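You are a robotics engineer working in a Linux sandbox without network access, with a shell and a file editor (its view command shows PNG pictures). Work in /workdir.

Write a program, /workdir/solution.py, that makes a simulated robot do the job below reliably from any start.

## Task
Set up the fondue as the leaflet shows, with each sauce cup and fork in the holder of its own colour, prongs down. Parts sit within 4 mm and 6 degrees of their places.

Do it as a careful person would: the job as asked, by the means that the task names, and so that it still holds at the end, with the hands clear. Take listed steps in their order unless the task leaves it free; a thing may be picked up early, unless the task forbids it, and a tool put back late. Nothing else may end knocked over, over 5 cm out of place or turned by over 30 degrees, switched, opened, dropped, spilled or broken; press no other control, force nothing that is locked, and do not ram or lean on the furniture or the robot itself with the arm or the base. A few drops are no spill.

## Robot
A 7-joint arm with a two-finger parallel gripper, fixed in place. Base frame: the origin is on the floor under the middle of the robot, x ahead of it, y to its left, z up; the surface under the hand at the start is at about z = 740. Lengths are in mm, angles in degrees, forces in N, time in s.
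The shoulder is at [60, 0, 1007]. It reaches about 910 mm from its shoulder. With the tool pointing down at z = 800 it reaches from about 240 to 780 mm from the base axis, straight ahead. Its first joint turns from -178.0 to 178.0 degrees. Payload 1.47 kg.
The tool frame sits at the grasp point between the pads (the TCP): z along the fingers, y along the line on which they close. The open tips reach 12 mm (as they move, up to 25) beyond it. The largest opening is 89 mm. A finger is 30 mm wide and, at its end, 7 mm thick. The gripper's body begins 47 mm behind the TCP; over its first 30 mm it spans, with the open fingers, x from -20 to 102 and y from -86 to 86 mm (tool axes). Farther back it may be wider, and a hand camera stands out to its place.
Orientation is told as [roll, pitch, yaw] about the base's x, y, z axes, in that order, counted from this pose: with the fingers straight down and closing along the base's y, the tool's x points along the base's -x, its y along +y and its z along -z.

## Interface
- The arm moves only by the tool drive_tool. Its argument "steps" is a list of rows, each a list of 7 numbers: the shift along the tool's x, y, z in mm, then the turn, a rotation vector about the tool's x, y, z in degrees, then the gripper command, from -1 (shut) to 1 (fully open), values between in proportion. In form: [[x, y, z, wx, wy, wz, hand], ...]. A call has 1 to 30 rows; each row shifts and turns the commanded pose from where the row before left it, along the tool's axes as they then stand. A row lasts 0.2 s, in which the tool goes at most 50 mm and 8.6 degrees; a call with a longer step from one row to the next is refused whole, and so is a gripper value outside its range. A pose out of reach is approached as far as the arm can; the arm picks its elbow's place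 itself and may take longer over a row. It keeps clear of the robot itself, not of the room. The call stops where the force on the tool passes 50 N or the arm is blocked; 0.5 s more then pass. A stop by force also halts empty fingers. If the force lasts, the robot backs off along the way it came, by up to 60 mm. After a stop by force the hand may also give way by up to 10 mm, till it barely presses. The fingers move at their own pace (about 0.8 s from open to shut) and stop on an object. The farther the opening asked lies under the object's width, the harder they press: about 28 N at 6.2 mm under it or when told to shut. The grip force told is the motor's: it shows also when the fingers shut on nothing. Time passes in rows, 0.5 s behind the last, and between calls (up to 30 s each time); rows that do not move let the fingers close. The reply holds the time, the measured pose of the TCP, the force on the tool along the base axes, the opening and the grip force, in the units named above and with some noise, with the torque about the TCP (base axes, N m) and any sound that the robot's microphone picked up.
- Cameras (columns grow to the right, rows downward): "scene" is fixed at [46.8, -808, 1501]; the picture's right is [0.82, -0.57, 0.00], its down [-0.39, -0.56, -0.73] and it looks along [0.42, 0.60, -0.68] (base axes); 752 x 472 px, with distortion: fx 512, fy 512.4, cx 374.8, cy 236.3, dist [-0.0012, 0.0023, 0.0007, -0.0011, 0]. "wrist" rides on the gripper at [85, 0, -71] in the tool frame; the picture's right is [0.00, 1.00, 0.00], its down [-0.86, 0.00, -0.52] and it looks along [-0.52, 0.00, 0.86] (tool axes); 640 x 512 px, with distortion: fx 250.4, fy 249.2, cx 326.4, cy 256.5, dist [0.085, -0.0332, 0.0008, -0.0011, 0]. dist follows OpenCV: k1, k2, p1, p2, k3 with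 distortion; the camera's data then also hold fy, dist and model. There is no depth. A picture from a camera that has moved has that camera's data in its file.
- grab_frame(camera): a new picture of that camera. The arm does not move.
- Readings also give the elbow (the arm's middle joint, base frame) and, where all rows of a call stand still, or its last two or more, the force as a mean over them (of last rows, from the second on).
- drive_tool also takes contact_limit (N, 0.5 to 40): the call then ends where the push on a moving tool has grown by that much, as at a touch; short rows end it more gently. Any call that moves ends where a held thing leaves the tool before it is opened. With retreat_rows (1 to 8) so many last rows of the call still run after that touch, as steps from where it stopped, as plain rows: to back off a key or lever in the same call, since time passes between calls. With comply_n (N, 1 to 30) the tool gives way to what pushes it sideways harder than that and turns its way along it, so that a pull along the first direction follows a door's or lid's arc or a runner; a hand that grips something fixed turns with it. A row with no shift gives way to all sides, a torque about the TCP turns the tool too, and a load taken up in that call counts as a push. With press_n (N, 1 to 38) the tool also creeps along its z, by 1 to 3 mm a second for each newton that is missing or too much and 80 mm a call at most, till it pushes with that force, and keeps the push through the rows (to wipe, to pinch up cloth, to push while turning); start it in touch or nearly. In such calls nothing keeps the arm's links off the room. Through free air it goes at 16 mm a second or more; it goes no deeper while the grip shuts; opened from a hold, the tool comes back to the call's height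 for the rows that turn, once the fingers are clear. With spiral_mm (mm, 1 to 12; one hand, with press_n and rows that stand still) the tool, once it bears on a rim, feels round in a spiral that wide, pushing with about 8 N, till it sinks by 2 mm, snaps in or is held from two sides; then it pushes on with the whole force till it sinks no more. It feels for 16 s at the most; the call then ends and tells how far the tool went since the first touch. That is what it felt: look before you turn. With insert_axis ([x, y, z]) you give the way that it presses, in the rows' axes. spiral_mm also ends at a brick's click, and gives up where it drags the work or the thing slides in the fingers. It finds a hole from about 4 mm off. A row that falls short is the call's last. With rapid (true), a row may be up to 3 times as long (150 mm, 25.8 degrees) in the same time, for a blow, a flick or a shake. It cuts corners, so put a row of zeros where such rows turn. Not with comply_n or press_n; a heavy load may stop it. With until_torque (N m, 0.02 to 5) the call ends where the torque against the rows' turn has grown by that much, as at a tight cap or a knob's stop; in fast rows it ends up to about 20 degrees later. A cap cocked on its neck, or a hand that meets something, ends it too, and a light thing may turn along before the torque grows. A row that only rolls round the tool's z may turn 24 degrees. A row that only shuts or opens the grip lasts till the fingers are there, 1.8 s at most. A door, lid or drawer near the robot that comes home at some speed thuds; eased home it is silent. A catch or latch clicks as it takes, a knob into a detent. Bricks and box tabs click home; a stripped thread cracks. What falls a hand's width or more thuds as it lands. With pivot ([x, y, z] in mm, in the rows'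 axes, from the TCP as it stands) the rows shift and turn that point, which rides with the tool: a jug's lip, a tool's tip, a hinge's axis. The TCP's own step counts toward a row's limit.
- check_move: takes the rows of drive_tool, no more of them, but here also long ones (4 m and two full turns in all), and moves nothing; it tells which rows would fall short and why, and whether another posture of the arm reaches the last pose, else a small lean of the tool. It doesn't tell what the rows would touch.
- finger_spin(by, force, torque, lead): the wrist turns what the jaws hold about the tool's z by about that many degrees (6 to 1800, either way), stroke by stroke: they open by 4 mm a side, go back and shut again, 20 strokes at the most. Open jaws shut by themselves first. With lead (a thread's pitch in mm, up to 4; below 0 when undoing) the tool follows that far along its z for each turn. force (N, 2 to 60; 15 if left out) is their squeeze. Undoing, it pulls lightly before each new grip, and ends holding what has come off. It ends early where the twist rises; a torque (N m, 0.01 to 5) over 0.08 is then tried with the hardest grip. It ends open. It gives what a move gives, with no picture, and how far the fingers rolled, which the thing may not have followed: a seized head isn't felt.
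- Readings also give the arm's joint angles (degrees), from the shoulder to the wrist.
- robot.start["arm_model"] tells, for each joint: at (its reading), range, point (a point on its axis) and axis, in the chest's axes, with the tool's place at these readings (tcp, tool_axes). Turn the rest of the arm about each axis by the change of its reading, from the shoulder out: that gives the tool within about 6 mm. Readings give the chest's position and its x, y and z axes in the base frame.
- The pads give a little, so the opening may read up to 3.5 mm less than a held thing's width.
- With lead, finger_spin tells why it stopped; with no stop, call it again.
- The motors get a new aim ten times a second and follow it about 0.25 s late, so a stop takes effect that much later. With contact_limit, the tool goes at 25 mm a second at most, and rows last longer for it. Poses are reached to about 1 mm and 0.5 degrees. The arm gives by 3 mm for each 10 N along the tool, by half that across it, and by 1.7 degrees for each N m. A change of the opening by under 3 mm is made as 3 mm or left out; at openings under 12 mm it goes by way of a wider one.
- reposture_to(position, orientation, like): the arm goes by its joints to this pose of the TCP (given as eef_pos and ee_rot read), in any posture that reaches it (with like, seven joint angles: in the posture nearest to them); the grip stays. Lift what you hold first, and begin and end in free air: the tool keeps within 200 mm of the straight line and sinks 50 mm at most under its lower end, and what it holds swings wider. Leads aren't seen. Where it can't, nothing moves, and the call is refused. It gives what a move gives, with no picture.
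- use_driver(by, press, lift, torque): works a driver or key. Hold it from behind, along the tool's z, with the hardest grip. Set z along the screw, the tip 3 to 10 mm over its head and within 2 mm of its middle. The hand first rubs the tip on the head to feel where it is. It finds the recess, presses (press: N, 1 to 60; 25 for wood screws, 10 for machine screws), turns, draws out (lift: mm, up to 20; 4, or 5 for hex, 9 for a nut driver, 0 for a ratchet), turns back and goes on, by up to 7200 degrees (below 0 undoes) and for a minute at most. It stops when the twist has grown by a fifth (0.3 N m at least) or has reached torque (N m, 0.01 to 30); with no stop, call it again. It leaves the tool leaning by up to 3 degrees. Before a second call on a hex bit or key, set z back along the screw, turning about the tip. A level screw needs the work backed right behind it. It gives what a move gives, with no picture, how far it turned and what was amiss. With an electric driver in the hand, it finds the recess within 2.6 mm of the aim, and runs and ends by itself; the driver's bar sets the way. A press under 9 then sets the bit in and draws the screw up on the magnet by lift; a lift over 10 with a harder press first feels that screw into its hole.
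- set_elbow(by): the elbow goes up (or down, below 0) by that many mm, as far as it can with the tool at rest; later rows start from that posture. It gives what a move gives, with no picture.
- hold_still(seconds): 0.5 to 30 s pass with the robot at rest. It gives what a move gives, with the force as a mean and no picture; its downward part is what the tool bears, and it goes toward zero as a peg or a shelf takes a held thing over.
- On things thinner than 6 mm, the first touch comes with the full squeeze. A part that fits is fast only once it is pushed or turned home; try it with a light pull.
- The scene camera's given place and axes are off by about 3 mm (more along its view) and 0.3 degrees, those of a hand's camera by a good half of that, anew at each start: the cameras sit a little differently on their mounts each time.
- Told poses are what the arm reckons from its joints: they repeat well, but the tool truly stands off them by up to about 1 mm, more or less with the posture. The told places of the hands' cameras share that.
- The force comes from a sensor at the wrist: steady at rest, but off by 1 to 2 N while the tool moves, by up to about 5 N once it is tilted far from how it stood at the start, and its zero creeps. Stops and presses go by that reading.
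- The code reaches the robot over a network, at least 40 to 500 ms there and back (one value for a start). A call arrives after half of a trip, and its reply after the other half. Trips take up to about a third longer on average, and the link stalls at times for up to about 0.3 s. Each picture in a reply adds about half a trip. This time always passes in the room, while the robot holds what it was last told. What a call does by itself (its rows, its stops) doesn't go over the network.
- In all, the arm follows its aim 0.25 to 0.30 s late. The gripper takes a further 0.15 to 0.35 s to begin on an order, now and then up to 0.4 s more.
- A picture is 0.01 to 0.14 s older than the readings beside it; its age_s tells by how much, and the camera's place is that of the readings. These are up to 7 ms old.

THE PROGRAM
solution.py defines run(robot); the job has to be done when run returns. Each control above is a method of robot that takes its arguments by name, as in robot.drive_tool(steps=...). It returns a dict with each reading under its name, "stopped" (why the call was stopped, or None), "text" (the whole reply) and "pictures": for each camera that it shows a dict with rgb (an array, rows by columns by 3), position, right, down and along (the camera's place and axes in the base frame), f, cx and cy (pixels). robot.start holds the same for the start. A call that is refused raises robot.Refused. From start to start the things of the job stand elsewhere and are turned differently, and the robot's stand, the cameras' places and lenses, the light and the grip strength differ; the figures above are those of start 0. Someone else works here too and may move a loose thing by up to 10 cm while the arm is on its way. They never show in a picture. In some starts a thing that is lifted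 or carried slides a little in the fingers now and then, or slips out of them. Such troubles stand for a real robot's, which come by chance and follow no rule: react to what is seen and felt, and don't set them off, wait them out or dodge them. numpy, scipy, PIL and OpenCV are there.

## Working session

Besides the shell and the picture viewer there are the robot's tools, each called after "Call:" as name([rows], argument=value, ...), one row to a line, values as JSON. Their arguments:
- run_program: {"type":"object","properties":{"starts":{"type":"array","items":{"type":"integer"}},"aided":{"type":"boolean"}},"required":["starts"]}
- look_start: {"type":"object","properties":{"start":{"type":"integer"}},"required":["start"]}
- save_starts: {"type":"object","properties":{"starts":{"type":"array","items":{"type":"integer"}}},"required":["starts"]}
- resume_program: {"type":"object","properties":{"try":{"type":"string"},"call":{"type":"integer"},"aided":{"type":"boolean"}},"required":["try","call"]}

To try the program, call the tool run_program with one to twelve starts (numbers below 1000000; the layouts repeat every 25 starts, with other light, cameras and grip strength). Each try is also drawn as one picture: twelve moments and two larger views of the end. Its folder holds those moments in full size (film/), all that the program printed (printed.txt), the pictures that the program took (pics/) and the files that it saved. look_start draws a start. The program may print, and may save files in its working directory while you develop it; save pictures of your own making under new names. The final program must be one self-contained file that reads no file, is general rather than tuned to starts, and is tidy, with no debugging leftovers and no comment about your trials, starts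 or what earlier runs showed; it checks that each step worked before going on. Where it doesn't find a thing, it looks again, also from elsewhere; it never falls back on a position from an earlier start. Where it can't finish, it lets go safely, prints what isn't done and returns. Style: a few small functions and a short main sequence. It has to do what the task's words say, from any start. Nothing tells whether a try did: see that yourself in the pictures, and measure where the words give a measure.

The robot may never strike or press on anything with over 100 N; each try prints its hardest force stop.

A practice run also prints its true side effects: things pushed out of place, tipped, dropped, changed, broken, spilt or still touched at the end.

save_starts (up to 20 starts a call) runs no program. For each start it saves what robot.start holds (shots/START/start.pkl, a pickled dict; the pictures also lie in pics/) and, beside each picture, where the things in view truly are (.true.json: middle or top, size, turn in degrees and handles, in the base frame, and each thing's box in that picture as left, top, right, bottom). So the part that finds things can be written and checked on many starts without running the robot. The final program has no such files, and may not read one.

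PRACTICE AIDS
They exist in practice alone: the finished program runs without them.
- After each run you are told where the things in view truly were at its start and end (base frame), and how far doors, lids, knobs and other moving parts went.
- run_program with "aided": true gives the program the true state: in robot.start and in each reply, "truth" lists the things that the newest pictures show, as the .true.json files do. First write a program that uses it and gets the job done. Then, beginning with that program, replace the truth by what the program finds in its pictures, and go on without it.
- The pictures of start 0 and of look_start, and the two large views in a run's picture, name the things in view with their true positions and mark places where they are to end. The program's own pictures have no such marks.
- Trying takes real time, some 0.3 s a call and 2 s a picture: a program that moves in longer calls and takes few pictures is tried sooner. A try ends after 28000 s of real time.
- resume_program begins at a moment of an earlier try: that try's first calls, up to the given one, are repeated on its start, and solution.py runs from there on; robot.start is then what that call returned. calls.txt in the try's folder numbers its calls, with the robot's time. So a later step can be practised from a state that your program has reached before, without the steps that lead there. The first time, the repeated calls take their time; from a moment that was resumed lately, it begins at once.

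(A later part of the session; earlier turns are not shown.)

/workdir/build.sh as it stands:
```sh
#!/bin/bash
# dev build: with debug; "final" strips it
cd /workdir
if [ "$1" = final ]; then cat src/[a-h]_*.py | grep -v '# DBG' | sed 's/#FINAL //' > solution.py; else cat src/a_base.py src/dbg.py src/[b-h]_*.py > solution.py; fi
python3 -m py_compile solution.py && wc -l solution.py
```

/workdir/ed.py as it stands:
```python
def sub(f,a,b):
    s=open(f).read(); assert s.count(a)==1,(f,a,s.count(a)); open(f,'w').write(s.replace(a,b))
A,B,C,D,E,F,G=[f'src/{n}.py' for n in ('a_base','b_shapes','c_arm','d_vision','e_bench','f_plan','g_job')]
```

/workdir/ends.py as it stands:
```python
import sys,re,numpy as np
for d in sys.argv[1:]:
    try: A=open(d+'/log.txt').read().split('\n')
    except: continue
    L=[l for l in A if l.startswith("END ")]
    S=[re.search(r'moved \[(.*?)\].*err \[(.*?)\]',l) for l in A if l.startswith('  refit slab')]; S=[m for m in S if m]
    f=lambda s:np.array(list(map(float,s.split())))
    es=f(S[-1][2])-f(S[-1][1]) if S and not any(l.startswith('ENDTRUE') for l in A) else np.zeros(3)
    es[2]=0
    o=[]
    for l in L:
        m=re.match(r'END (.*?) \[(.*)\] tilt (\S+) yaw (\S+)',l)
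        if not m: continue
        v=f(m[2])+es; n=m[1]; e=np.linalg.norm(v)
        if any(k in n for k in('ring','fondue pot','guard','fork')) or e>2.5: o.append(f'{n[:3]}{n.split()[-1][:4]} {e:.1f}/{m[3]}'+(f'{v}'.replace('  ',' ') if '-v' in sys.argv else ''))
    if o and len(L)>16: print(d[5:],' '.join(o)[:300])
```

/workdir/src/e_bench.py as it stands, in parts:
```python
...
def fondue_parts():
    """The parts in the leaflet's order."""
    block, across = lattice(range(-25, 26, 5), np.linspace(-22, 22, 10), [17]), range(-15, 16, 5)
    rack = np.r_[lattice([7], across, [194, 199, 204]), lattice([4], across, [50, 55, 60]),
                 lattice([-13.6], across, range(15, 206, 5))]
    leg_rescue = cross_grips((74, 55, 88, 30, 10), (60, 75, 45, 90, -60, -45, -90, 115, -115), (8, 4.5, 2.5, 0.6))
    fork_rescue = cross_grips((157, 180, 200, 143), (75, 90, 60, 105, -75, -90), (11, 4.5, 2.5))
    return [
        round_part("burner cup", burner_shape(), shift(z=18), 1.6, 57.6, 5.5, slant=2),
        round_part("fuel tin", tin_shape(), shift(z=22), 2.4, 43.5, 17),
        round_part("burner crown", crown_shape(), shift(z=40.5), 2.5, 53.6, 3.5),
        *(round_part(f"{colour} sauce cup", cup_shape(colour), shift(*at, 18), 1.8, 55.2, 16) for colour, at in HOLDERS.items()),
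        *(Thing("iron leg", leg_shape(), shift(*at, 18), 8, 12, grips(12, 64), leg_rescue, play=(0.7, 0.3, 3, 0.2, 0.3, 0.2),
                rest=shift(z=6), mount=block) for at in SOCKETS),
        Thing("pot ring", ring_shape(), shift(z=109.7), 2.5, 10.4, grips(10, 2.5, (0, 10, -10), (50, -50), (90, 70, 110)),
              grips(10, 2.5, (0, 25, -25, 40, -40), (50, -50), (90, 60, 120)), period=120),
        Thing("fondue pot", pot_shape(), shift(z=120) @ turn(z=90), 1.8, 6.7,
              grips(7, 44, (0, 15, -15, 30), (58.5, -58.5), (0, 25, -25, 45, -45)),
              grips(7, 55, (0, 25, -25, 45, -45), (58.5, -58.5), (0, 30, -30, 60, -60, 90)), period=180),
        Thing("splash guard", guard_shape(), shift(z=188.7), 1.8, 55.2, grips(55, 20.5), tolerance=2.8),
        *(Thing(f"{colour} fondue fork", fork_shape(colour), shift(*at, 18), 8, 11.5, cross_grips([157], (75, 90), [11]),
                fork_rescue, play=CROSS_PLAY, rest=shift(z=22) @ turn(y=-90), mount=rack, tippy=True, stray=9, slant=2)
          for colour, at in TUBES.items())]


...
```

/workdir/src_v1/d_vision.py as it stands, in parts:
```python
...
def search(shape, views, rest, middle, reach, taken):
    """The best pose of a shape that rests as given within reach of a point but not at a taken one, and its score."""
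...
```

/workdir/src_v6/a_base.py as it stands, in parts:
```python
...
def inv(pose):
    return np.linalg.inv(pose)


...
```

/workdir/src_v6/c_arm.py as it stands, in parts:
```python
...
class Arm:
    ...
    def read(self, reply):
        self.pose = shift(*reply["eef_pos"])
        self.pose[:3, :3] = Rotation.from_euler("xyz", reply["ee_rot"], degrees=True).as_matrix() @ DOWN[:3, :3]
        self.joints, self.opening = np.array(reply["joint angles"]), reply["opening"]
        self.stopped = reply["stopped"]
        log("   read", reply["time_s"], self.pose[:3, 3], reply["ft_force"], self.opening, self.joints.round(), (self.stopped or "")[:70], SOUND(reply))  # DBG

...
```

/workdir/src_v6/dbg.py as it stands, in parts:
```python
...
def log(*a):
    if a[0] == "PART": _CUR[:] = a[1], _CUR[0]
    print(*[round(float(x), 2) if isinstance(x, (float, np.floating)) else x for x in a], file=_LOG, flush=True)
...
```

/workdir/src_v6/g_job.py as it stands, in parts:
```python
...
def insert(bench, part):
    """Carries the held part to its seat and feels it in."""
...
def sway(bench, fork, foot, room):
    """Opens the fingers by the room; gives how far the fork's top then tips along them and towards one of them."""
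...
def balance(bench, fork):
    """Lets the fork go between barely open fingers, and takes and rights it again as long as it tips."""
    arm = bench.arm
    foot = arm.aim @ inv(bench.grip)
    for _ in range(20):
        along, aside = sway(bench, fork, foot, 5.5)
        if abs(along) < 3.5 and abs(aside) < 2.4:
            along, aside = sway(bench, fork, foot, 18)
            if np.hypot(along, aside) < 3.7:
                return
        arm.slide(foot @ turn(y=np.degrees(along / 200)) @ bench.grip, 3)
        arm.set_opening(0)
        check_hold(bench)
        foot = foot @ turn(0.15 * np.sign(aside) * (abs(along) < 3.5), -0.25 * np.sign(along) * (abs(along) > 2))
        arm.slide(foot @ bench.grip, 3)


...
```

```bash
cd /workdir && python3 t35.py 'runs/056_*' 'runs/057_*' 'runs/058_*' 'runs/061_*' 'runs/065_*'; cat > t38.py <<'EOF'
import glob,re,sys,numpy as np
np.set_printoptions(precision=1,suppress=True,linewidth=200)
rows=[]
for d in sorted(sum((glob.glob(p) for p in sys.argv[1:]),[])):
    try: L=open(d+'/log.txt').read()
    except: continue
    pend={}
    for blk in L.split('\nPART ')[1:]:
        n=blk.split('\n')[0]
        s=re.findall(r'  sway (\S+) (\S+) (\S+)',blk)
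        c=re.findall(r'confirm \w+ fondue fork \[(.*?)\] (\S+) TRUE',blk)
        if s and c: pend[n.split()[0]]=(float(s[-1][0]),float(s[-1][1]),len(s),float(c[-1][1]))
        if blk.startswith('inspect'):
            for m in re.finditer(r'confirm (\w+) fondue fork \[(.*?)\] (\S+) TRUE(.*)',blk):
                if m[1] in pend:
                    t=re.search(r'\[(.*?)\] tilt (\S+)',m[4])
                    rows.append((float(m[3]),np.hypot(*np.array(t[1].split(),float)[:2]) if t else np.nan,*pend.pop(m[1]),d[5:8]+d[-3:]+m[1]))
rows.sort(reverse=True)
print('inspect lean, true middle | sway along, aside, n | single-view lean')
for r in rows[:26]: print(np.array(r[:6]),r[6])
A=np.array([r[:6] for r in rows]); good=A[A[:,0]<1.0]; bad=A[A[:,0]>=1.3]
for a,b in ((3.7,3.7),(3.5,1.8),(3.2,1.4),(2.8,1.4),(2.5,1.5),(2.2,1.2)):
    f=lambda X:np.mean(np.hypot(X[:,2]/a,X[:,3]/b)>=1)
    print(a,b,'rejects good %.2f of %d, bad %.2f of %d'%(f(good),len(good),f(bad),len(bad)))
for t in (1.2,1.4,1.6,1.8): print(t,np.mean(good[:,5]>t),np.mean(bad[:,5]>t))
EOF
python3 t38.py 'runs/05[4-8]_*' 'runs/061*' 'runs/065*'
```

```text
true off, radial, tilt | last sway along, aside, count
[ 4.3  0.6  2.  -2.4 -2.3  3. ] 065613blu
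[ 4.  -3.7  2.  -2.  -1.2  2. ] 065617yel
[ 3.7 -3.5  2.  -0.7 -1.3  3. ] 061613yel
[ 3.3 -2.8  2.   0.1 -0.8  6. ] 056500yel
[ 3.  -2.5  1.  -2.2 -1.3  3. ] 058522yel
[ 3.   0.6  1.  -3.1 -1.7  2. ] 058538blu
[ 2.8 -1.3  2.  -1.6  0.   2. ] 056508blu
[ 2.4 -0.2  0.  -2.7 -0.9  4. ] 058523yel
[ 2.2  0.3  0.   0.8 -1.1  2. ] 057515yel
[ 2.1  0.8  1.  -1.2 -1.2  8. ] 057514blu
[ 2.1 -2.   0.   0.2  0.8 15. ] 057513red
[ 2.1 -1.9  0.   1.8  0.4  2. ] 056500blu
[ 1.7 -1.7  1.  -0.8 -0.4  5. ] 056504yel
[ 1.7  1.1  0.   2.2  1.4 12. ] 058524yel
63 good: |along| pct [1.3 2.1 2.6 3.6] |aside| [0.5 0.8 1.1 2.2] hyp [1.5 2.3 2.7 3.6]
157 all: hyp [1.6 2.4 3.3 8.2] count [ 3.  6.  8. 23.]
inspect lean, true middle | sway along, aside, n | single-view lean
[ 3.3  5.6  1.4 -1.8  8.   0.6] 057512blue
[ 2.9  6.4 -2.6  1.2  2.   1.6] 065613blue
[ 2.9  5.3 -2.6 -2.1  4.   2.2] 057514blue
[ 2.8  2.9 -0.7 -1.3  3.   2.6] 061613yellow
[ 2.3  4.7  0.1 -0.8  6.   2.2] 056500yellow
[ 1.9  nan  0.9 -0.9  3.   0.9] 065613green
[ 1.8  1.5  3.5 -0.2  4.   0.6] 056509blue
[ 1.6  1.4 -1.6  0.   2.   1.8] 056508blue
[ 1.6  2.7 -2.  -1.2  2.   2. ] 065617yellow
[ 1.5  4.8 -2.4 -2.3  3.   2.3] 065613blue
[ 1.5  nan -0.3  0.6  3.   1.1] 057529red
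[ 1.4  nan -2.6  2.1 13.   0.6] 056509red
[ 1.3  2.7 -3.1 -1.7  2.   1.7] 058538blue
[ 1.2  nan -1.2  0.2  2.   1. ] 057514green
[ 1.2  2.1 -2.2 -1.3  3.   1.5] 058522yellow
[ 1.1  nan  2.2 -0.5  2.   1. ] 056507red
[1.1 nan 0.6 0.6 4.  0.9] 057529green
[1.1 0.6 1.9 0.2 2.  0.9] 065613yellow
[ 1.1  nan -1.4 -2.1  2.   1.2] 058524green
[ 0.9  2.  -0.8 -0.4  5.   1.2] 056504yellow
[ 0.9  nan -2.6  1.4  7.   0.8] 056501green
[0.9 0.3 1.9 1.3 6.  1.3] 058518yellow
[ 0.9  2.  -1.2 -1.2  8.   1.2] 057514blue
[0.9 nan 2.2 0.5 6.  1. ] 058522green
[0.9 nan 1.5 0.5 7.  0.9] 057513green
[ 0.9  0.2  0.4  0.6 16.   1.1] 057529blue
3.7 3.7 rejects good 0.00 of 133, bad 0.00 of 13
3.5 1.8 rejects good 0.14 of 133, bad 0.38 of 13
3.2 1.4 rejects good 0.24 of 133, bad 0.62 of 13
2.8 1.4 rejects good 0.29 of 133, bad 0.62 of 13
2.5 1.5 rejects good 0.31 of 133, bad 0.62 of 13
2.2 1.2 rejects good 0.42 of 133, bad 0.69 of 13
1.2 0.12030075187969924 0.6153846153846154
1.4 0.06766917293233082 0.6153846153846154
1.6 0.05263157894736842 0.6153846153846154
1.8 0.03007518796992481 0.38461538461538464
```

```bash
cd /workdir && cat > /tmp/ed1.py <<'EOF'
from ed import *
sub(G, '''    foot = arm.aim @ inv(bench.grip)
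    for _ in range(20):
        along, aside = sway(bench, fork, foot, 5.5)
        if abs(along) < 3.5 and abs(aside) < 2.4:
            along, aside = sway(bench, fork, foot, 18)
            if np.hypot(along, aside) < 3.7:
                return
''', '''    foot = arm.aim @ inv(bench.grip)
    fork.slant += 0.2  # so that a small error of the camera does not lead to endless rounds
    for count in range(24):
        along, aside = sway(bench, fork, foot, 5.5)
        if abs(along) < 3.5 and abs(aside) < 2.4:
            along, aside = sway(bench, fork, foot, 18)
            if np.hypot(along / 3.2, aside / 1.4) < 1 + count / 30:
                return
''')
sub(E, 'stray=9, slant=2)', 'stray=9, slant=1.2)')
EOF
python3 - <<'EOF'
import sys; sys.path.insert(0,'/workdir'); exec(open('/tmp/ed1.py').read())
EOF
diff -r src src_v6; ./build.sh
```

```text
diff -r src/e_bench.py src_v6/e_bench.py
79c79
<                 fork_rescue, play=CROSS_PLAY, rest=shift(z=22) @ turn(y=-90), mount=rack, tippy=True, stray=9, slant=1.2)
---
>                 fork_rescue, play=CROSS_PLAY, rest=shift(z=22) @ turn(y=-90), mount=rack, tippy=True, stray=9, slant=2)
diff -r src/g_job.py src_v6/g_job.py
338,339c338
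<     fork.slant += 0.2  # so that a small error of the camera does not lead to endless rounds
<     for count in range(24):
---
>     for _ in range(20):
343c342
<             if np.hypot(along / 3.2, aside / 1.4) < 1 + count / 30:
---
>             if np.hypot(along, aside) < 3.7:
1535 solution.py
```

Call:
run_program(starts=[620,621,622,623,624,638,642], aided=true)

```text
start 620: the program ran to its end; ended at 1116 s after 676 calls; force stops 0; side effects: none; picture: runs/066_start620/film.png
truly, at the start (base frame, mm): soapstone fondue slab middle [494.0, 62.0, 784.0], turned -91.0 degrees; burner cup middle [624.0, 263.0, 749.0], turned -73.0 degrees; fuel tin middle [594.0, 381.0, 756.0], turned -178.0 degrees; burner crown middle [534.0, 294.0, 748.0], turned 138.0 degrees; iron leg middle [639.0, -167.0, 798.0], turned -80.0 degrees; iron leg middle [648.0, -216.0, 798.0], turned -80.0 degrees; iron leg middle [656.0, -265.0, 798.0], turned -80.0 degrees; pot ring middle [462.0, 519.0, 748.0], turned 49.0 degrees; fondue pot middle [384.0, 328.0, 777.0], turned 8.0 degrees; splash guard middle [722.0, 501.0, 756.0], turned -133.0 degrees; green sauce cup middle [329.0, -180.0, 758.0], turned -72.0 degrees; red sauce cup middle [328.0, -279.0, 758.0], turned 54.0 degrees; blue sauce cup middle [367.0, -489.0, 758.0], turned -118.0 degrees; yellow sauce cup middle [488.0, -441.0, 758.0], turned 180.0 degrees; blue fondue fork middle [447.0, -230.0, 762.0], turned -6.0 degrees; yellow fondue fork middle [489.0, -235.0, 762.0], turned -6.0 degrees
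truly, at the end (base frame, mm): soapstone fondue slab middle [494.0, 62.0, 784.0], turned -91.0 degrees; burner cup middle [494.0, 62.0, 767.0], turned -102.0 degrees; fuel tin middle [494.0, 62.0, 778.0], turned 166.0 degrees; burner crown middle [494.0, 63.0, 789.0], turned 122.0 degrees; iron leg middle [461.0, 6.0, 810.0], turned -59.0 degrees; iron leg middle [463.0, 119.0, 810.0], turned -9.0 degrees; iron leg middle [559.0, 61.0, 810.0], turned -23.0 degrees; pot ring middle [489.0, 71.0, 857.0], turned 29.0 degrees; fondue pot middle [494.0, 62.0, 896.0], turned 88.0 degrees; splash guard middle [494.0, 62.0, 944.0], turned -150.0 degrees; green sauce cup middle [571.0, -18.0, 776.0], turned -23.0 degrees; red sauce cup middle [418.0, 142.0, 776.0], turned 108.0 degrees; blue sauce cup middle [574.0, 139.0, 776.0], turned -81.0 degrees; yellow sauce cup middle [414.0, -15.0, 776.0], turned -134.0 degrees; blue fondue fork middle [615.0, 91.0, 868.0], turned -80.0 degrees; yellow fondue fork middle [470.0, -62.0, 868.0], turned 76.0 degrees
The fondue is set up.

start 621: the program ran to its end; ended at 1083 s after 524 calls; force stops 0; side effects: none; picture: runs/066_start621/film.png
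truly, at the start (base frame, mm): soapstone fondue slab middle [481.0, -140.0, 784.0], turned -89.0 degrees; burner cup middle [625.0, 73.0, 749.0], turned -72.0 degrees; fuel tin middle [574.0, 222.0, 756.0], turned -165.0 degrees; burner crown middle [534.0, 106.0, 748.0], turned -48.0 degrees; iron leg middle [634.0, -338.0, 798.0], turned -74.0 degrees; iron leg middle [648.0, -386.0, 798.0], turned -74.0 degrees; iron leg middle [661.0, -434.0, 798.0], turned -74.0 degrees; pot ring middle [398.0, 257.0, 748.0], turned 179.0 degrees; fondue pot middle [392.0, 111.0, 777.0], turned -1.0 degrees; splash guard middle [747.0, 293.0, 756.0], turned 66.0 degrees; green sauce cup middle [360.0, -345.0, 758.0], turned -85.0 degrees; red sauce cup middle [335.0, -429.0, 758.0], turned 142.0 degrees; blue sauce cup middle [355.0, -518.0, 758.0], turned -80.0 degrees; yellow sauce cup middle [341.0, -668.0, 758.0], turned -50.0 degrees; blue fondue fork middle [426.0, -471.0, 762.0], turned -1.0 degrees; yellow fondue fork middle [468.0, -471.0, 762.0], turned -1.0 degrees
truly, at the end (base frame, mm): soapstone fondue slab middle [481.0, -140.0, 784.0], turned -89.0 degrees; burner cup middle [482.0, -140.0, 767.0], turned -86.0 degrees; burner crown middle [481.0, -142.0, 789.0], turned -77.0 degrees; iron leg middle [446.0, -85.0, 811.0], turned -28.0 degrees; iron leg middle [449.0, -197.0, 811.0], turned -78.0 degrees; iron leg middle [545.0, -138.0, 811.0], turned -32.0 degrees; pot ring middle [474.0, -149.0, 858.0], turned 152.0 degrees; fondue pot middle [479.0, -141.0, 897.0], turned -88.0 degrees; splash guard middle [480.0, -141.0, 945.0], turned 26.0 degrees; green sauce cup middle [562.0, -218.0, 776.0], turned -29.0 degrees; red sauce cup middle [401.0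, -63.0, 776.0], turned -147.0 degrees; blue sauce cup middle [558.0, -60.0, 776.0], turned -85.0 degrees; yellow sauce cup middle [405.0, -221.0, 776.0], turned -21.0 degrees; blue fondue fork middle [602.0, -105.0, 868.0], turned -75.0 degrees; yellow fondue fork middle [463.0, -265.0, 868.0], turned 47.0 degrees; red fondue fork middle [457.0, -16.0, 868.0], turned -59.0 degrees
The fondue is set up.

start 622: the program ran to its end; ended at 1064 s after 628 calls; force stops 0; side effects: none; picture: runs/066_start622/film.png
truly, at the start (base frame, mm): soapstone fondue slab middle [418.0, 365.0, 784.0], turned -44.0 degrees; burner cup middle [308.0, 542.0, 749.0], turned -62.0 degrees; fuel tin middle [281.0, 659.0, 756.0], turned -160.0 degrees; burner crown middle [366.0, 738.0, 748.0], turned 44.0 degrees; iron leg middle [695.0, 267.0, 798.0], turned -22.0 degrees; iron leg middle [741.0, 248.0, 798.0], turned -22.0 degrees; iron leg middle [788.0, 229.0, 798.0], turned -22.0 degrees; pot ring middle [21.0, 606.0, 748.0], turned -28.0 degrees; fondue pot middle [155.0, 455.0, 777.0], turned 41.0 degrees; splash guard middle [166.0, 771.0, 756.0], turned 101.0 degrees; green sauce cup middle [451.0, 100.0, 758.0], turned -54.0 degrees; red sauce cup middle [558.0, -5.0, 758.0], turned 113.0 degrees; blue sauce cup middle [747.0, -58.0, 758.0], turned 106.0 degrees; yellow sauce cup middle [628.0, -72.0, 758.0], turned -43.0 degrees; blue fondue fork middle [590.0, 68.0, 762.0], turned 45.0 degrees; yellow fondue fork middle [620.0, 98.0, 762.0], turned 45.0 degrees
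truly, at the end (base frame, mm): soapstone fondue slab middle [418.0, 365.0, 784.0], turned -44.0 degrees; burner cup middle [418.0, 365.0, 767.0], turned -106.0 degrees; burner crown middle [417.0, 364.0, 789.0], turned 72.0 degrees; iron leg middle [434.0, 303.0, 811.0], turned -10.0 degrees; iron leg middle [354.0, 381.0, 811.0], turned 29.0 degrees; pot ring middle [424.0, 373.0, 858.0], turned -44.0 degrees; fondue pot middle [416.0, 364.0, 897.0], turned -46.0 degrees; splash guard middle [416.0, 364.0, 945.0], turned 67.0 degrees; green sauce cup middle [528.0, 367.0, 776.0], turned -13.0 degrees; red sauce cup middle [307.0, 363.0, 776.0], turned 157.0 degrees; blue sauce cup middle [415.0, 476.0, 776.0], turned 104.0 degrees; yellow sauce cup middle [420.0, 254.0, 776.0], turned 60.0 degrees; blue fondue fork middle [478.0, 475.0, 868.0], turned -17.0 degrees; yellow fondue fork middle [490.0, 266.0, 868.0], turned 138.0 degrees; red fondue fork middle [314.0, 436.0, 868.0], turned 16.0 degrees; green fondue fork middle [525.0, 430.0, 868.0], turned 122.0 degrees
The fondue is set up.

start 623: the program ran to its end; ended at 1032 s after 551 calls; force stops 0; side effects: none; picture: runs/066_start623/film.png
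truly, at the start (base frame, mm): soapstone fondue slab middle [439.0, -84.0, 784.0], turned -89.0 degrees; burner cup middle [715.0, 191.0, 749.0], turned 87.0 degrees; fuel tin middle [614.0, 149.0, 756.0], turned -26.0 degrees; burner crown middle [647.0, 46.0, 748.0], turned -121.0 degrees; iron leg middle [642.0, -294.0, 798.0], turned -82.0 degrees; iron leg middle [649.0, -343.0, 798.0], turned -82.0 degrees; iron leg middle [656.0, -393.0, 798.0], turned -82.0 degrees; pot ring middle [406.0, 411.0, 748.0], turned -85.0 degrees; fondue pot middle [415.0, 181.0, 777.0], turned 88.0 degrees; splash guard middle [700.0, 331.0, 756.0], turned -43.0 degrees; green sauce cup middle [386.0, -282.0, 758.0], turned -84.0 degrees; red sauce cup middle [386.0, -461.0, 758.0], turned 92.0 degrees; blue sauce cup middle [308.0, -458.0, 758.0], turned 102.0 degrees; yellow sauce cup middle [573.0, -609.0, 758.0], turned -4.0 degrees; blue fondue fork middle [457.0, -376.0, 762.0], turned 0.0 degrees; yellow fondue fork middle [499.0, -375.0, 762.0], turned 0.0 degrees
truly, at the end (base frame, mm): soapstone fondue slab middle [439.0, -84.0, 784.0], turned -89.0 degrees; burner cup middle [439.0, -85.0, 767.0], turned 72.0 degrees; burner crown middle [439.0, -85.0, 789.0], turned -171.0 degrees; iron leg middle [405.0, -29.0, 810.0], turned -21.0 degrees; iron leg middle [504.0, -83.0, 810.0], turned -22.0 degrees; pot ring middle [449.0, -84.0, 857.0], turned -89.0 degrees; fondue pot middle [438.0, -84.0, 896.0], turned -89.0 degrees; splash guard middle [438.0, -84.0, 944.0], turned -86.0 degrees; green sauce cup middle [520.0, -161.0, 776.0], turned 10.0 degrees; red sauce cup middle [359.0, -8.0, 776.0], turned 120.0 degrees; blue sauce cup middle [516.0, -4.0,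 776.0], turned 121.0 degrees; yellow sauce cup middle [361.0, -164.0, 776.0], turned 40.0 degrees; blue fondue fork middle [560.0, -50.0, 868.0], turned -78.0 degrees; yellow fondue fork middle [419.0, -210.0, 868.0], turned 55.0 degrees; red fondue fork middle [414.0, 40.0, 868.0], turned -61.0 degrees; green fondue fork middle [563.0, -115.0, 868.0], turned 76.0 degrees
green sauce cup: the green sauce cup is not in the fingers
The fondue is set up.

start 624: the program ran to its end; ended at 1224 s after 721 calls; force stops 0; side effects: none; picture: runs/066_start624/film.png
truly, at the start (base frame, mm): soapstone fondue slab middle [459.0, -75.0, 784.0], turned -90.0 degrees; burner cup middle [673.0, 112.0, 749.0], turned -110.0 degrees; fuel tin middle [650.0, 251.0, 756.0], turned -138.0 degrees; burner crown middle [567.0, 119.0, 748.0], turned -97.0 degrees; iron leg middle [660.0, -231.0, 798.0], turned -79.0 degrees; iron leg middle [670.0, -280.0, 798.0], turned -79.0 degrees; iron leg middle [679.0, -329.0, 798.0], turned -79.0 degrees; pot ring middle [375.0, 391.0, 748.0], turned -105.0 degrees; fondue pot middle [409.0, 230.0, 777.0], turned -1.0 degrees; splash guard middle [670.0, 417.0, 756.0], turned -153.0 degrees; green sauce cup middle [336.0, -281.0, 758.0], turned 118.0 degrees; red sauce cup middle [343.0, -430.0, 758.0], turned -26.0 degrees; blue sauce cup middle [546.0, -581.0, 758.0], turned 63.0 degrees; yellow sauce cup middle [355.0, -556.0, 758.0], turned -88.0 degrees; blue fondue fork middle [441.0, -363.0, 762.0], turned 2.0 degrees; yellow fondue fork middle [483.0, -362.0, 762.0], turned 2.0 degrees
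truly, at the end (base frame, mm): soapstone fondue slab middle [459.0, -75.0, 784.0], turned -90.0 degrees; burner cup middle [458.0, -75.0, 767.0], turned -120.0 degrees; burner crown middle [458.0, -74.0, 789.0], turned -104.0 degrees; iron leg middle [524.0, -75.0, 810.0], turned -23.0 degrees; iron leg middle [426.0, -131.0, 810.0], turned -68.0 degrees; pot ring middle [454.0, -84.0, 857.0], turned 150.0 degrees; fondue pot middle [461.0, -75.0, 896.0], turned -91.0 degrees; splash guard middle [461.0, -75.0, 944.0], turned 165.0 degrees; green sauce cup middle [537.0, -153.0, 776.0], turned 168.0 degrees; red sauce cup middle [380.0, 3.0, 776.0], turned 31.0 degrees; blue sauce cup middle [537.0, 3.0, 776.0], turned 90.0 degrees; yellow sauce cup middle [381.0, -153.0, 776.0], turned -42.0 degrees; blue fondue fork middle [582.0, -42.0, 868.0], turned -79.0 degrees; yellow fondue fork middle [437.0, -200.0, 868.0], turned 60.0 degrees; red fondue fork middle [436.0, 49.0, 868.0], turned -46.0 degrees; green fondue fork middle [580.0, -108.0, 868.0], turned 70.0 degrees
The fondue is set up.

start 638: the program ran to its end; ended at 2193 s after 1039 calls; force stops 0; side effects: none; picture: runs/066_start638/film.png
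truly, at the start (base frame, mm): soapstone fondue slab middle [480.0, -50.0, 784.0], turned -90.0 degrees; burner cup middle [692.0, 96.0, 749.0], turned -91.0 degrees; fuel tin middle [580.0, 158.0, 756.0], turned 82.0 degrees; burner crown middle [684.0, 214.0, 748.0], turned 75.0 degrees; iron leg middle [671.0, -311.0, 798.0], turned -105.0 degrees; iron leg middle [657.0, -359.0, 798.0], turned -105.0 degrees; iron leg middle [644.0, -407.0, 798.0], turned -105.0 degrees; pot ring middle [381.0, 411.0, 748.0], turned 152.0 degrees; fondue pot middle [400.0, 231.0, 777.0], turned -6.0 degrees; splash guard middle [575.0, 415.0, 756.0], turned -62.0 degrees; green sauce cup middle [344.0, -248.0, 758.0], turned -98.0 degrees; red sauce cup middle [342.0, -332.0, 758.0], turned -87.0 degrees; blue sauce cup middle [353.0, -415.0, 758.0], turned -74.0 degrees; yellow sauce cup middle [449.0, -581.0, 758.0], turned -139.0 degrees; blue fondue fork middle [444.0, -379.0, 762.0], turned -10.0 degrees; yellow fondue fork middle [486.0, -386.0, 762.0], turned -10.0 degrees
truly, at the end (base frame, mm): soapstone fondue slab middle [480.0, -50.0, 784.0], turned -90.0 degrees; burner cup middle [480.0, -49.0, 767.0], turned -94.0 degrees; fuel tin middle [479.0, -49.0, 778.0], turned 71.0 degrees; burner crown middle [479.0, -49.0, 789.0], turned 64.0 degrees; iron leg middle [447.0, 6.0, 810.0], turned -7.0 degrees; iron leg middle [545.0, -50.0, 810.0], turned -37.0 degrees; pot ring middle [475.0, -59.0, 857.0], turned 150.0 degrees; fondue pot middle [480.0, -49.0, 896.0], turned -91.0 degrees; splash guard middle [480.0, -49.0, 944.0], turned -105.0 degrees; green sauce cup middle [558.0, -129.0, 776.0], turned -53.0 degrees; red sauce cup middle [401.0, 29.0,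 776.0], turned -21.0 degrees; blue sauce cup middle [558.0, 29.0, 776.0], turned -34.0 degrees; yellow sauce cup middle [401.0, -128.0, 776.0], turned -108.0 degrees; blue fondue fork middle [601.0, -18.0, 868.0], turned -18.0 degrees; yellow fondue fork middle [456.0, -174.0, 868.0], turned 78.0 degrees; red fondue fork middle [459.0, 75.0, 868.0], turned -41.0 degrees
The fondue is set up.

start 642: the program ran to its end; ended at 909 s after 507 calls; force stops 0; side effects: none; picture: runs/066_start642/film.png
truly, at the start (base frame, mm): soapstone fondue slab middle [350.0, 363.0, 784.0], turned -42.0 degrees; burner cup middle [249.0, 577.0, 749.0], turned 149.0 degrees; fuel tin middle [342.0, 664.0, 756.0], turned 20.0 degrees; burner crown middle [307.0, 777.0, 748.0], turned -91.0 degrees; iron leg middle [644.0, 327.0, 798.0], turned -23.0 degrees; iron leg middle [690.0, 307.0, 798.0], turned -23.0 degrees; iron leg middle [737.0, 288.0, 798.0], turned -23.0 degrees; pot ring middle [-19.0, 623.0, 748.0], turned -50.0 degrees; fondue pot middle [120.0, 511.0, 777.0], turned 43.0 degrees; splash guard middle [127.0, 772.0, 756.0], turned -136.0 degrees; green sauce cup middle [430.0, 132.0, 758.0], turned -21.0 degrees; red sauce cup middle [749.0, 66.0, 758.0], turned 163.0 degrees; blue sauce cup middle [515.0, 28.0, 758.0], turned -58.0 degrees; yellow sauce cup middle [668.0, 5.0, 758.0], turned -47.0 degrees; blue fondue fork middle [542.0, 127.0, 762.0], turned 48.0 degrees; yellow fondue fork middle [570.0, 158.0, 762.0], turned 48.0 degrees
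truly, at the end (base frame, mm): soapstone fondue slab middle [350.0, 364.0, 784.0], turned -42.0 degrees; burner cup middle [349.0, 363.0, 767.0], turned 153.0 degrees; burner crown middle [348.0, 363.0, 789.0], turned -123.0 degrees; iron leg middle [286.0, 377.0, 810.0], turned 25.0 degrees; pot ring middle [353.0, 354.0, 857.0], turned -162.0 degrees; fondue pot middle [349.0, 365.0, 896.0], turned -43.0 degrees; splash guard middle [349.0, 365.0, 944.0], turned -165.0 degrees; green sauce cup middle [460.0, 369.0, 776.0], turned 24.0 degrees; red sauce cup middle [238.0, 358.0, 776.0], turned -136.0 degrees; blue sauce cup middle [344.0, 475.0, 776.0], turned -23.0 degrees; yellow sauce cup middle [354.0, 252.0, 776.0], turned -11.0 degrees; blue fondue fork middle [407.0, 476.0, 868.0], turned -31.0 degrees; yellow fondue fork middle [425.0, 263.0, 868.0], turned 104.0 degrees; red fondue fork middle [243.0, 431.0, 868.0], turned 17.0 degrees; green fondue fork middle [457.0, 433.0, 868.0], turned 122.0 degrees
The fondue is set up.
```

```bash
cd /workdir; python3 t35.py 'runs/066_*'; python3 t38.py 'runs/066*' | head -12; ./story.sh 066 200; python3 ends.py runs/066_start*
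```

```text
true off, radial, tilt | last sway along, aside, count
[ 3.7 -3.2  1.   0.9 -0.9 15. ] 066622yel
[ 2.1  1.4  0.   2.  -1.   2. ] 066642yel
[ 1.9 -1.8  0.   2.5  0.2  2. ] 066622blu
[1.7 1.6 0.  1.4 0.6 2. ] 066623yel
[ 1.7  0.3  0.   1.7 -1.2 19. ] 066638yel
[ 1.6 -1.5  0.   1.1  0.1  2. ] 066620blu
[ 1.5  0.2  0.   0.5 -0.1  5. ] 066621yel
[ 1.4  1.3  0.   2.  -0.   2. ] 066624blu
[ 1.4 -0.3  0.   0.5  0.   2. ] 066623blu
[ 1.1 -1.   0.   0.1  0.4  3. ] 066642blu
[ 1.   0.9  0.   2.4  0.3 20. ] 066624yel
[ 0.9  0.4  0.  -1.4  1.3 18. ] 066620yel
[ 0.8 -0.8  0.   1.   0.8  3. ] 066638blu
[0.  0.  0.  1.4 0.1 4. ] 066621blu
12 good: |along| pct [1.4 1.8 2.4 2.5] |aside| [0.2 0.7 1.1 1.3] hyp [1.5 2.  2.4 2.5]
36 all: hyp [1.2 2.  2.5 3.7] count [ 7.  12.  17.5 22. ]
inspect lean, true middle | sway along, aside, n | single-view lean
[2.  4.2 0.2 0.2 9.  2.1] 066638blue
[ 1.4  nan -1.4  1.1  4.   1.1] 066624green
[ 1.1  3.3  0.9 -0.9 15.   1.5] 066622yellow
[ 0.9  nan -0.7 -1.4 13.   1.3] 066638red
[ 0.8  nan  1.8  0.2 11.   0.6] 066638green
[ 0.4  1.   2.  -0.   2.   0.5] 066624blue
[ 0.4  nan -0.1  1.1  2.   0.6] 066642green
[ 0.4  nan -0.6 -1.   4.   0.5] 066622green
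[ 0.3  2.   1.7 -1.2 19.   0.4] 066638yellow
[0.3 nan 1.1 0.2 3.  0.5] 066642red
[ 0.3  nan  0.9  0.6 10.   0.4] 066622red

== runs/066_start620
.
fue tin: p0[0] f11 f-0 C1/0
bur crow: p0[0] S170(0.70 e1 t0/0) p0[0] f1 C1/0..............
ins insp: C1/0 C1/0 C1/0 C1/0 C1/0 C1/0 C2/0 C C
== runs/066_start621
.....
red cup: p0[0] f2 f1 C0/0........
yel fork: p5[1] f70 f-0 C2/1
red fork: p5[1] f69 f-1 C.
ins insp: C1/0 C0/0 C1/0 C1/0 C3/0 doubt C0/0 C1/0 C C
spl guar: S170(0.46 e1 t0/0) p0[0] C1/0
ins insp: C1/0 C0/0 C1/0 C1/0 C1/0 C0/0 C2/0 C C
== runs/066_start622
..............
yel fork: p4[0] f0 C2/2 doubt
yel fork: S170(0.38 e2 t0/2) p5[0] f1 C2/1.
gre fork: p4[1] f70 f-0 C
ins insp: C2/0 C1/0 C1/0 C1/0 C1/0 C1/0 C3/1 C C
== runs/066_start623
......
gre cup: p0[0] !auce cup is not in fingers
gre cup: S170(0.56 e1 t0/0) p0[0] f-0 C1/0....
fon pot: p1[0] S170(0.71 e1 t0/0) p0[0] f-1 C2/0..
yel fork: p4[0] f0 C2/1 doubt
yel fork: S170(0.35 e2 t0/1) p5[0] f1 C2/0..
ins insp: C2/0 C1/0 C1/0 C1/0 C2/0 C2/0 C2/0 C C
== runs/066_start624
............
spl guar: p1[1] f4 f5 f0 C3/0....
ins insp: C1/0 C1/0 C0/0 C0/0 C3/0 C1/0 C1/0 C C doubt
gre fork: S170(0.47) p5[0] f0 C
ins insp: C1/0 C1/0 C0/0 C0/0 C3/0 C2/0 C1/0 C C
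== runs/066_start638
...
yel cup: p1[0] f4 f4 f3 f1 C0/0.......
fon pot: p0[0] S170(0.74 e1 t0/0) p0[0] f-0 C1/0.
blu fork: p4[0] f0 C2/1 doubt
blu fork: S170(0.41 e2 t0/1) p5[0] f1 C5/3 doubt
blu fork: S170(0.42 e1 t4/3) p5[0] f1 C3/2 doubt
blu fork: S170(0.42 e1 t2/2).
red fork: p4[0] f0 mv:blufond3 C.
ins insp: C1/0 C1/0 C1/0 C0/0 C1/0 C4/2 doubt C2/0 C C
blu fork: S170(0.38 e1 t2/2) p5[0] f0 C3/1 doubt
blu fork: S170(0.48 e1 t0/1) p6[0] f1 C1/0
ins insp: C0/0 C1/0 C1/0 C0/0 C1/0 C1/0 C2/0 C C
== runs/066_start642
...
yel cup: p0[0] f2 f3 f3 f0 C1/0........
spl guar: p1[1] f3 f3 f-0 C1/0..
red fork: p4[0] f0 C doubt
red fork: S170(0.37) p5[0] f0 C.
ins insp: C1/0 C1/0 C1/0 C1/0 C2/0 C1/0 C2/0 C C066_start620 potring 0.7/0 fonpot 1.0/0 splguar 0.7/0 blufork 1.6/0 yelfork 0.9/0
066_start621 potring 2.1/0 fonpot 2.2/0 splguar 1.4/0 blufork 0.0/0 yelfork 1.5/0
066_start622 potring 1.4/0 fonpot 2.2/0 splguar 2.3/0 blufork 1.9/0 yelfork 3.7/1
066_start623 potring 0.9/0 fonpot 1.4/0 splguar 1.2/0 blufork 1.4/0 yelfork 1.7/0
066_start624 potring 0.7/0 fonpot 2.2/0 splguar 2.1/0 blufork 1.4/0 yelfork 1.0/0
066_start638 potring 0.7/0 fonpot 1.4/0 splguar 1.2/0 blufork 0.8/0 yelfork 1.7/0
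066_start642 potring 0.7/0 fonpot 1.7/0 splguar 1.6/0 blufork 1.1/0 yelfork 2.1/0
```

```bash
cd /workdir && cp -r src src_v7 && ./build.sh final && grep -nE "log\(|DBG|FINAL|truth|TRUTH|open\(|pickle|imwrite|_N\[" solution.py; python3 -m pyflakes solution.py 2>/dev/null; grep -n "#" solution.py | grep -v -- "-----"; grep -n "print(" solution.py; md5sum solution.py
```

```text
1444 solution.py
86:# hue and its tolerance, least and most saturation, least and most brightness (1 is the picture's median)
98:        self.doubles = doubles  # poses in which it looks nearly the same
99:        self.most_lean = most_lean  # it does not come to rest leaning by more
678:CROSS_PLAY = (2.5, 0.5, 1.5, 0.1, 4, 0.1)  # of a rod that is held across
685:    seat: np.ndarray = None  # where it belongs, in the slab's frame
686:    depth: float = 0  # it is in its seat when it stops less than this above it
687:    width: float = 0  # between the fingers
688:    grips: list = ()  # tool poses in its own frame, the best first
689:    rescue: list = ()  # more of them, for when it has fallen
690:    period: int = 15  # it is the same after a turn by this much
691:    play: tuple = (2.5, 0.7, 3.5, 1.5, 3, 1.5)  # how it may shift and turn in the fingers
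692:    rest: np.ndarray = None  # how it is laid out, if not upright on the table
693:    mount: np.ndarray = None  # bulk of what it is laid out in
694:    tippy: bool = False  # it leans in its seat unless it is let go just right
695:    stray: float = 3  # how far it may lie from where it shows from afar
696:    tolerance: float = 3.8  # how far its middle may show off its place
697:    slant: float = 4.5  # how far it may show leaning there
698:    berth: np.ndarray = None  # its mount, where it was found
700:    spare: float = 22  # how much wider than the thing the fingers open
701:    tried: tuple = ()  # tool poses by which it was to be taken
702:    done: bool = False  # it was in its seat when last seen
993:PLAIN, SURE, LIKELY = 0.33, 0.24, 0.08  # scores of a sighting
994:MOUNT = np.array([1.5, 1.5, 2.5, 0.2, 0.2, 0.2])  # how far the camera may sit off its told place
995:# Camera stations: place in the slab's frame, heading and tilt of the hand.
1161:# Where a seat is felt for: how far from where it shows, and in which direction from the camera's side.
1250:    if bench.from_table:  # it was taken at a known height and cannot slide up: it only seems to be nearer
1312:    fork.slant += 0.2  # so that a small error of the camera does not lead to endless rounds
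1386:    part.tolerance += 0.4  # so that a small error of the camera does not lead to endless pushes
1412:            print(f"{part.name}: {trouble}")
1441:        print(f"Stopped: {trouble}")
1444:    print("Not done: " + ", ".join(part.name for part in missing(bench)) if missing(bench) else "The fondue is set up.")
7eaf30c9ef190c9a3fc251310839251b  solution.py
```

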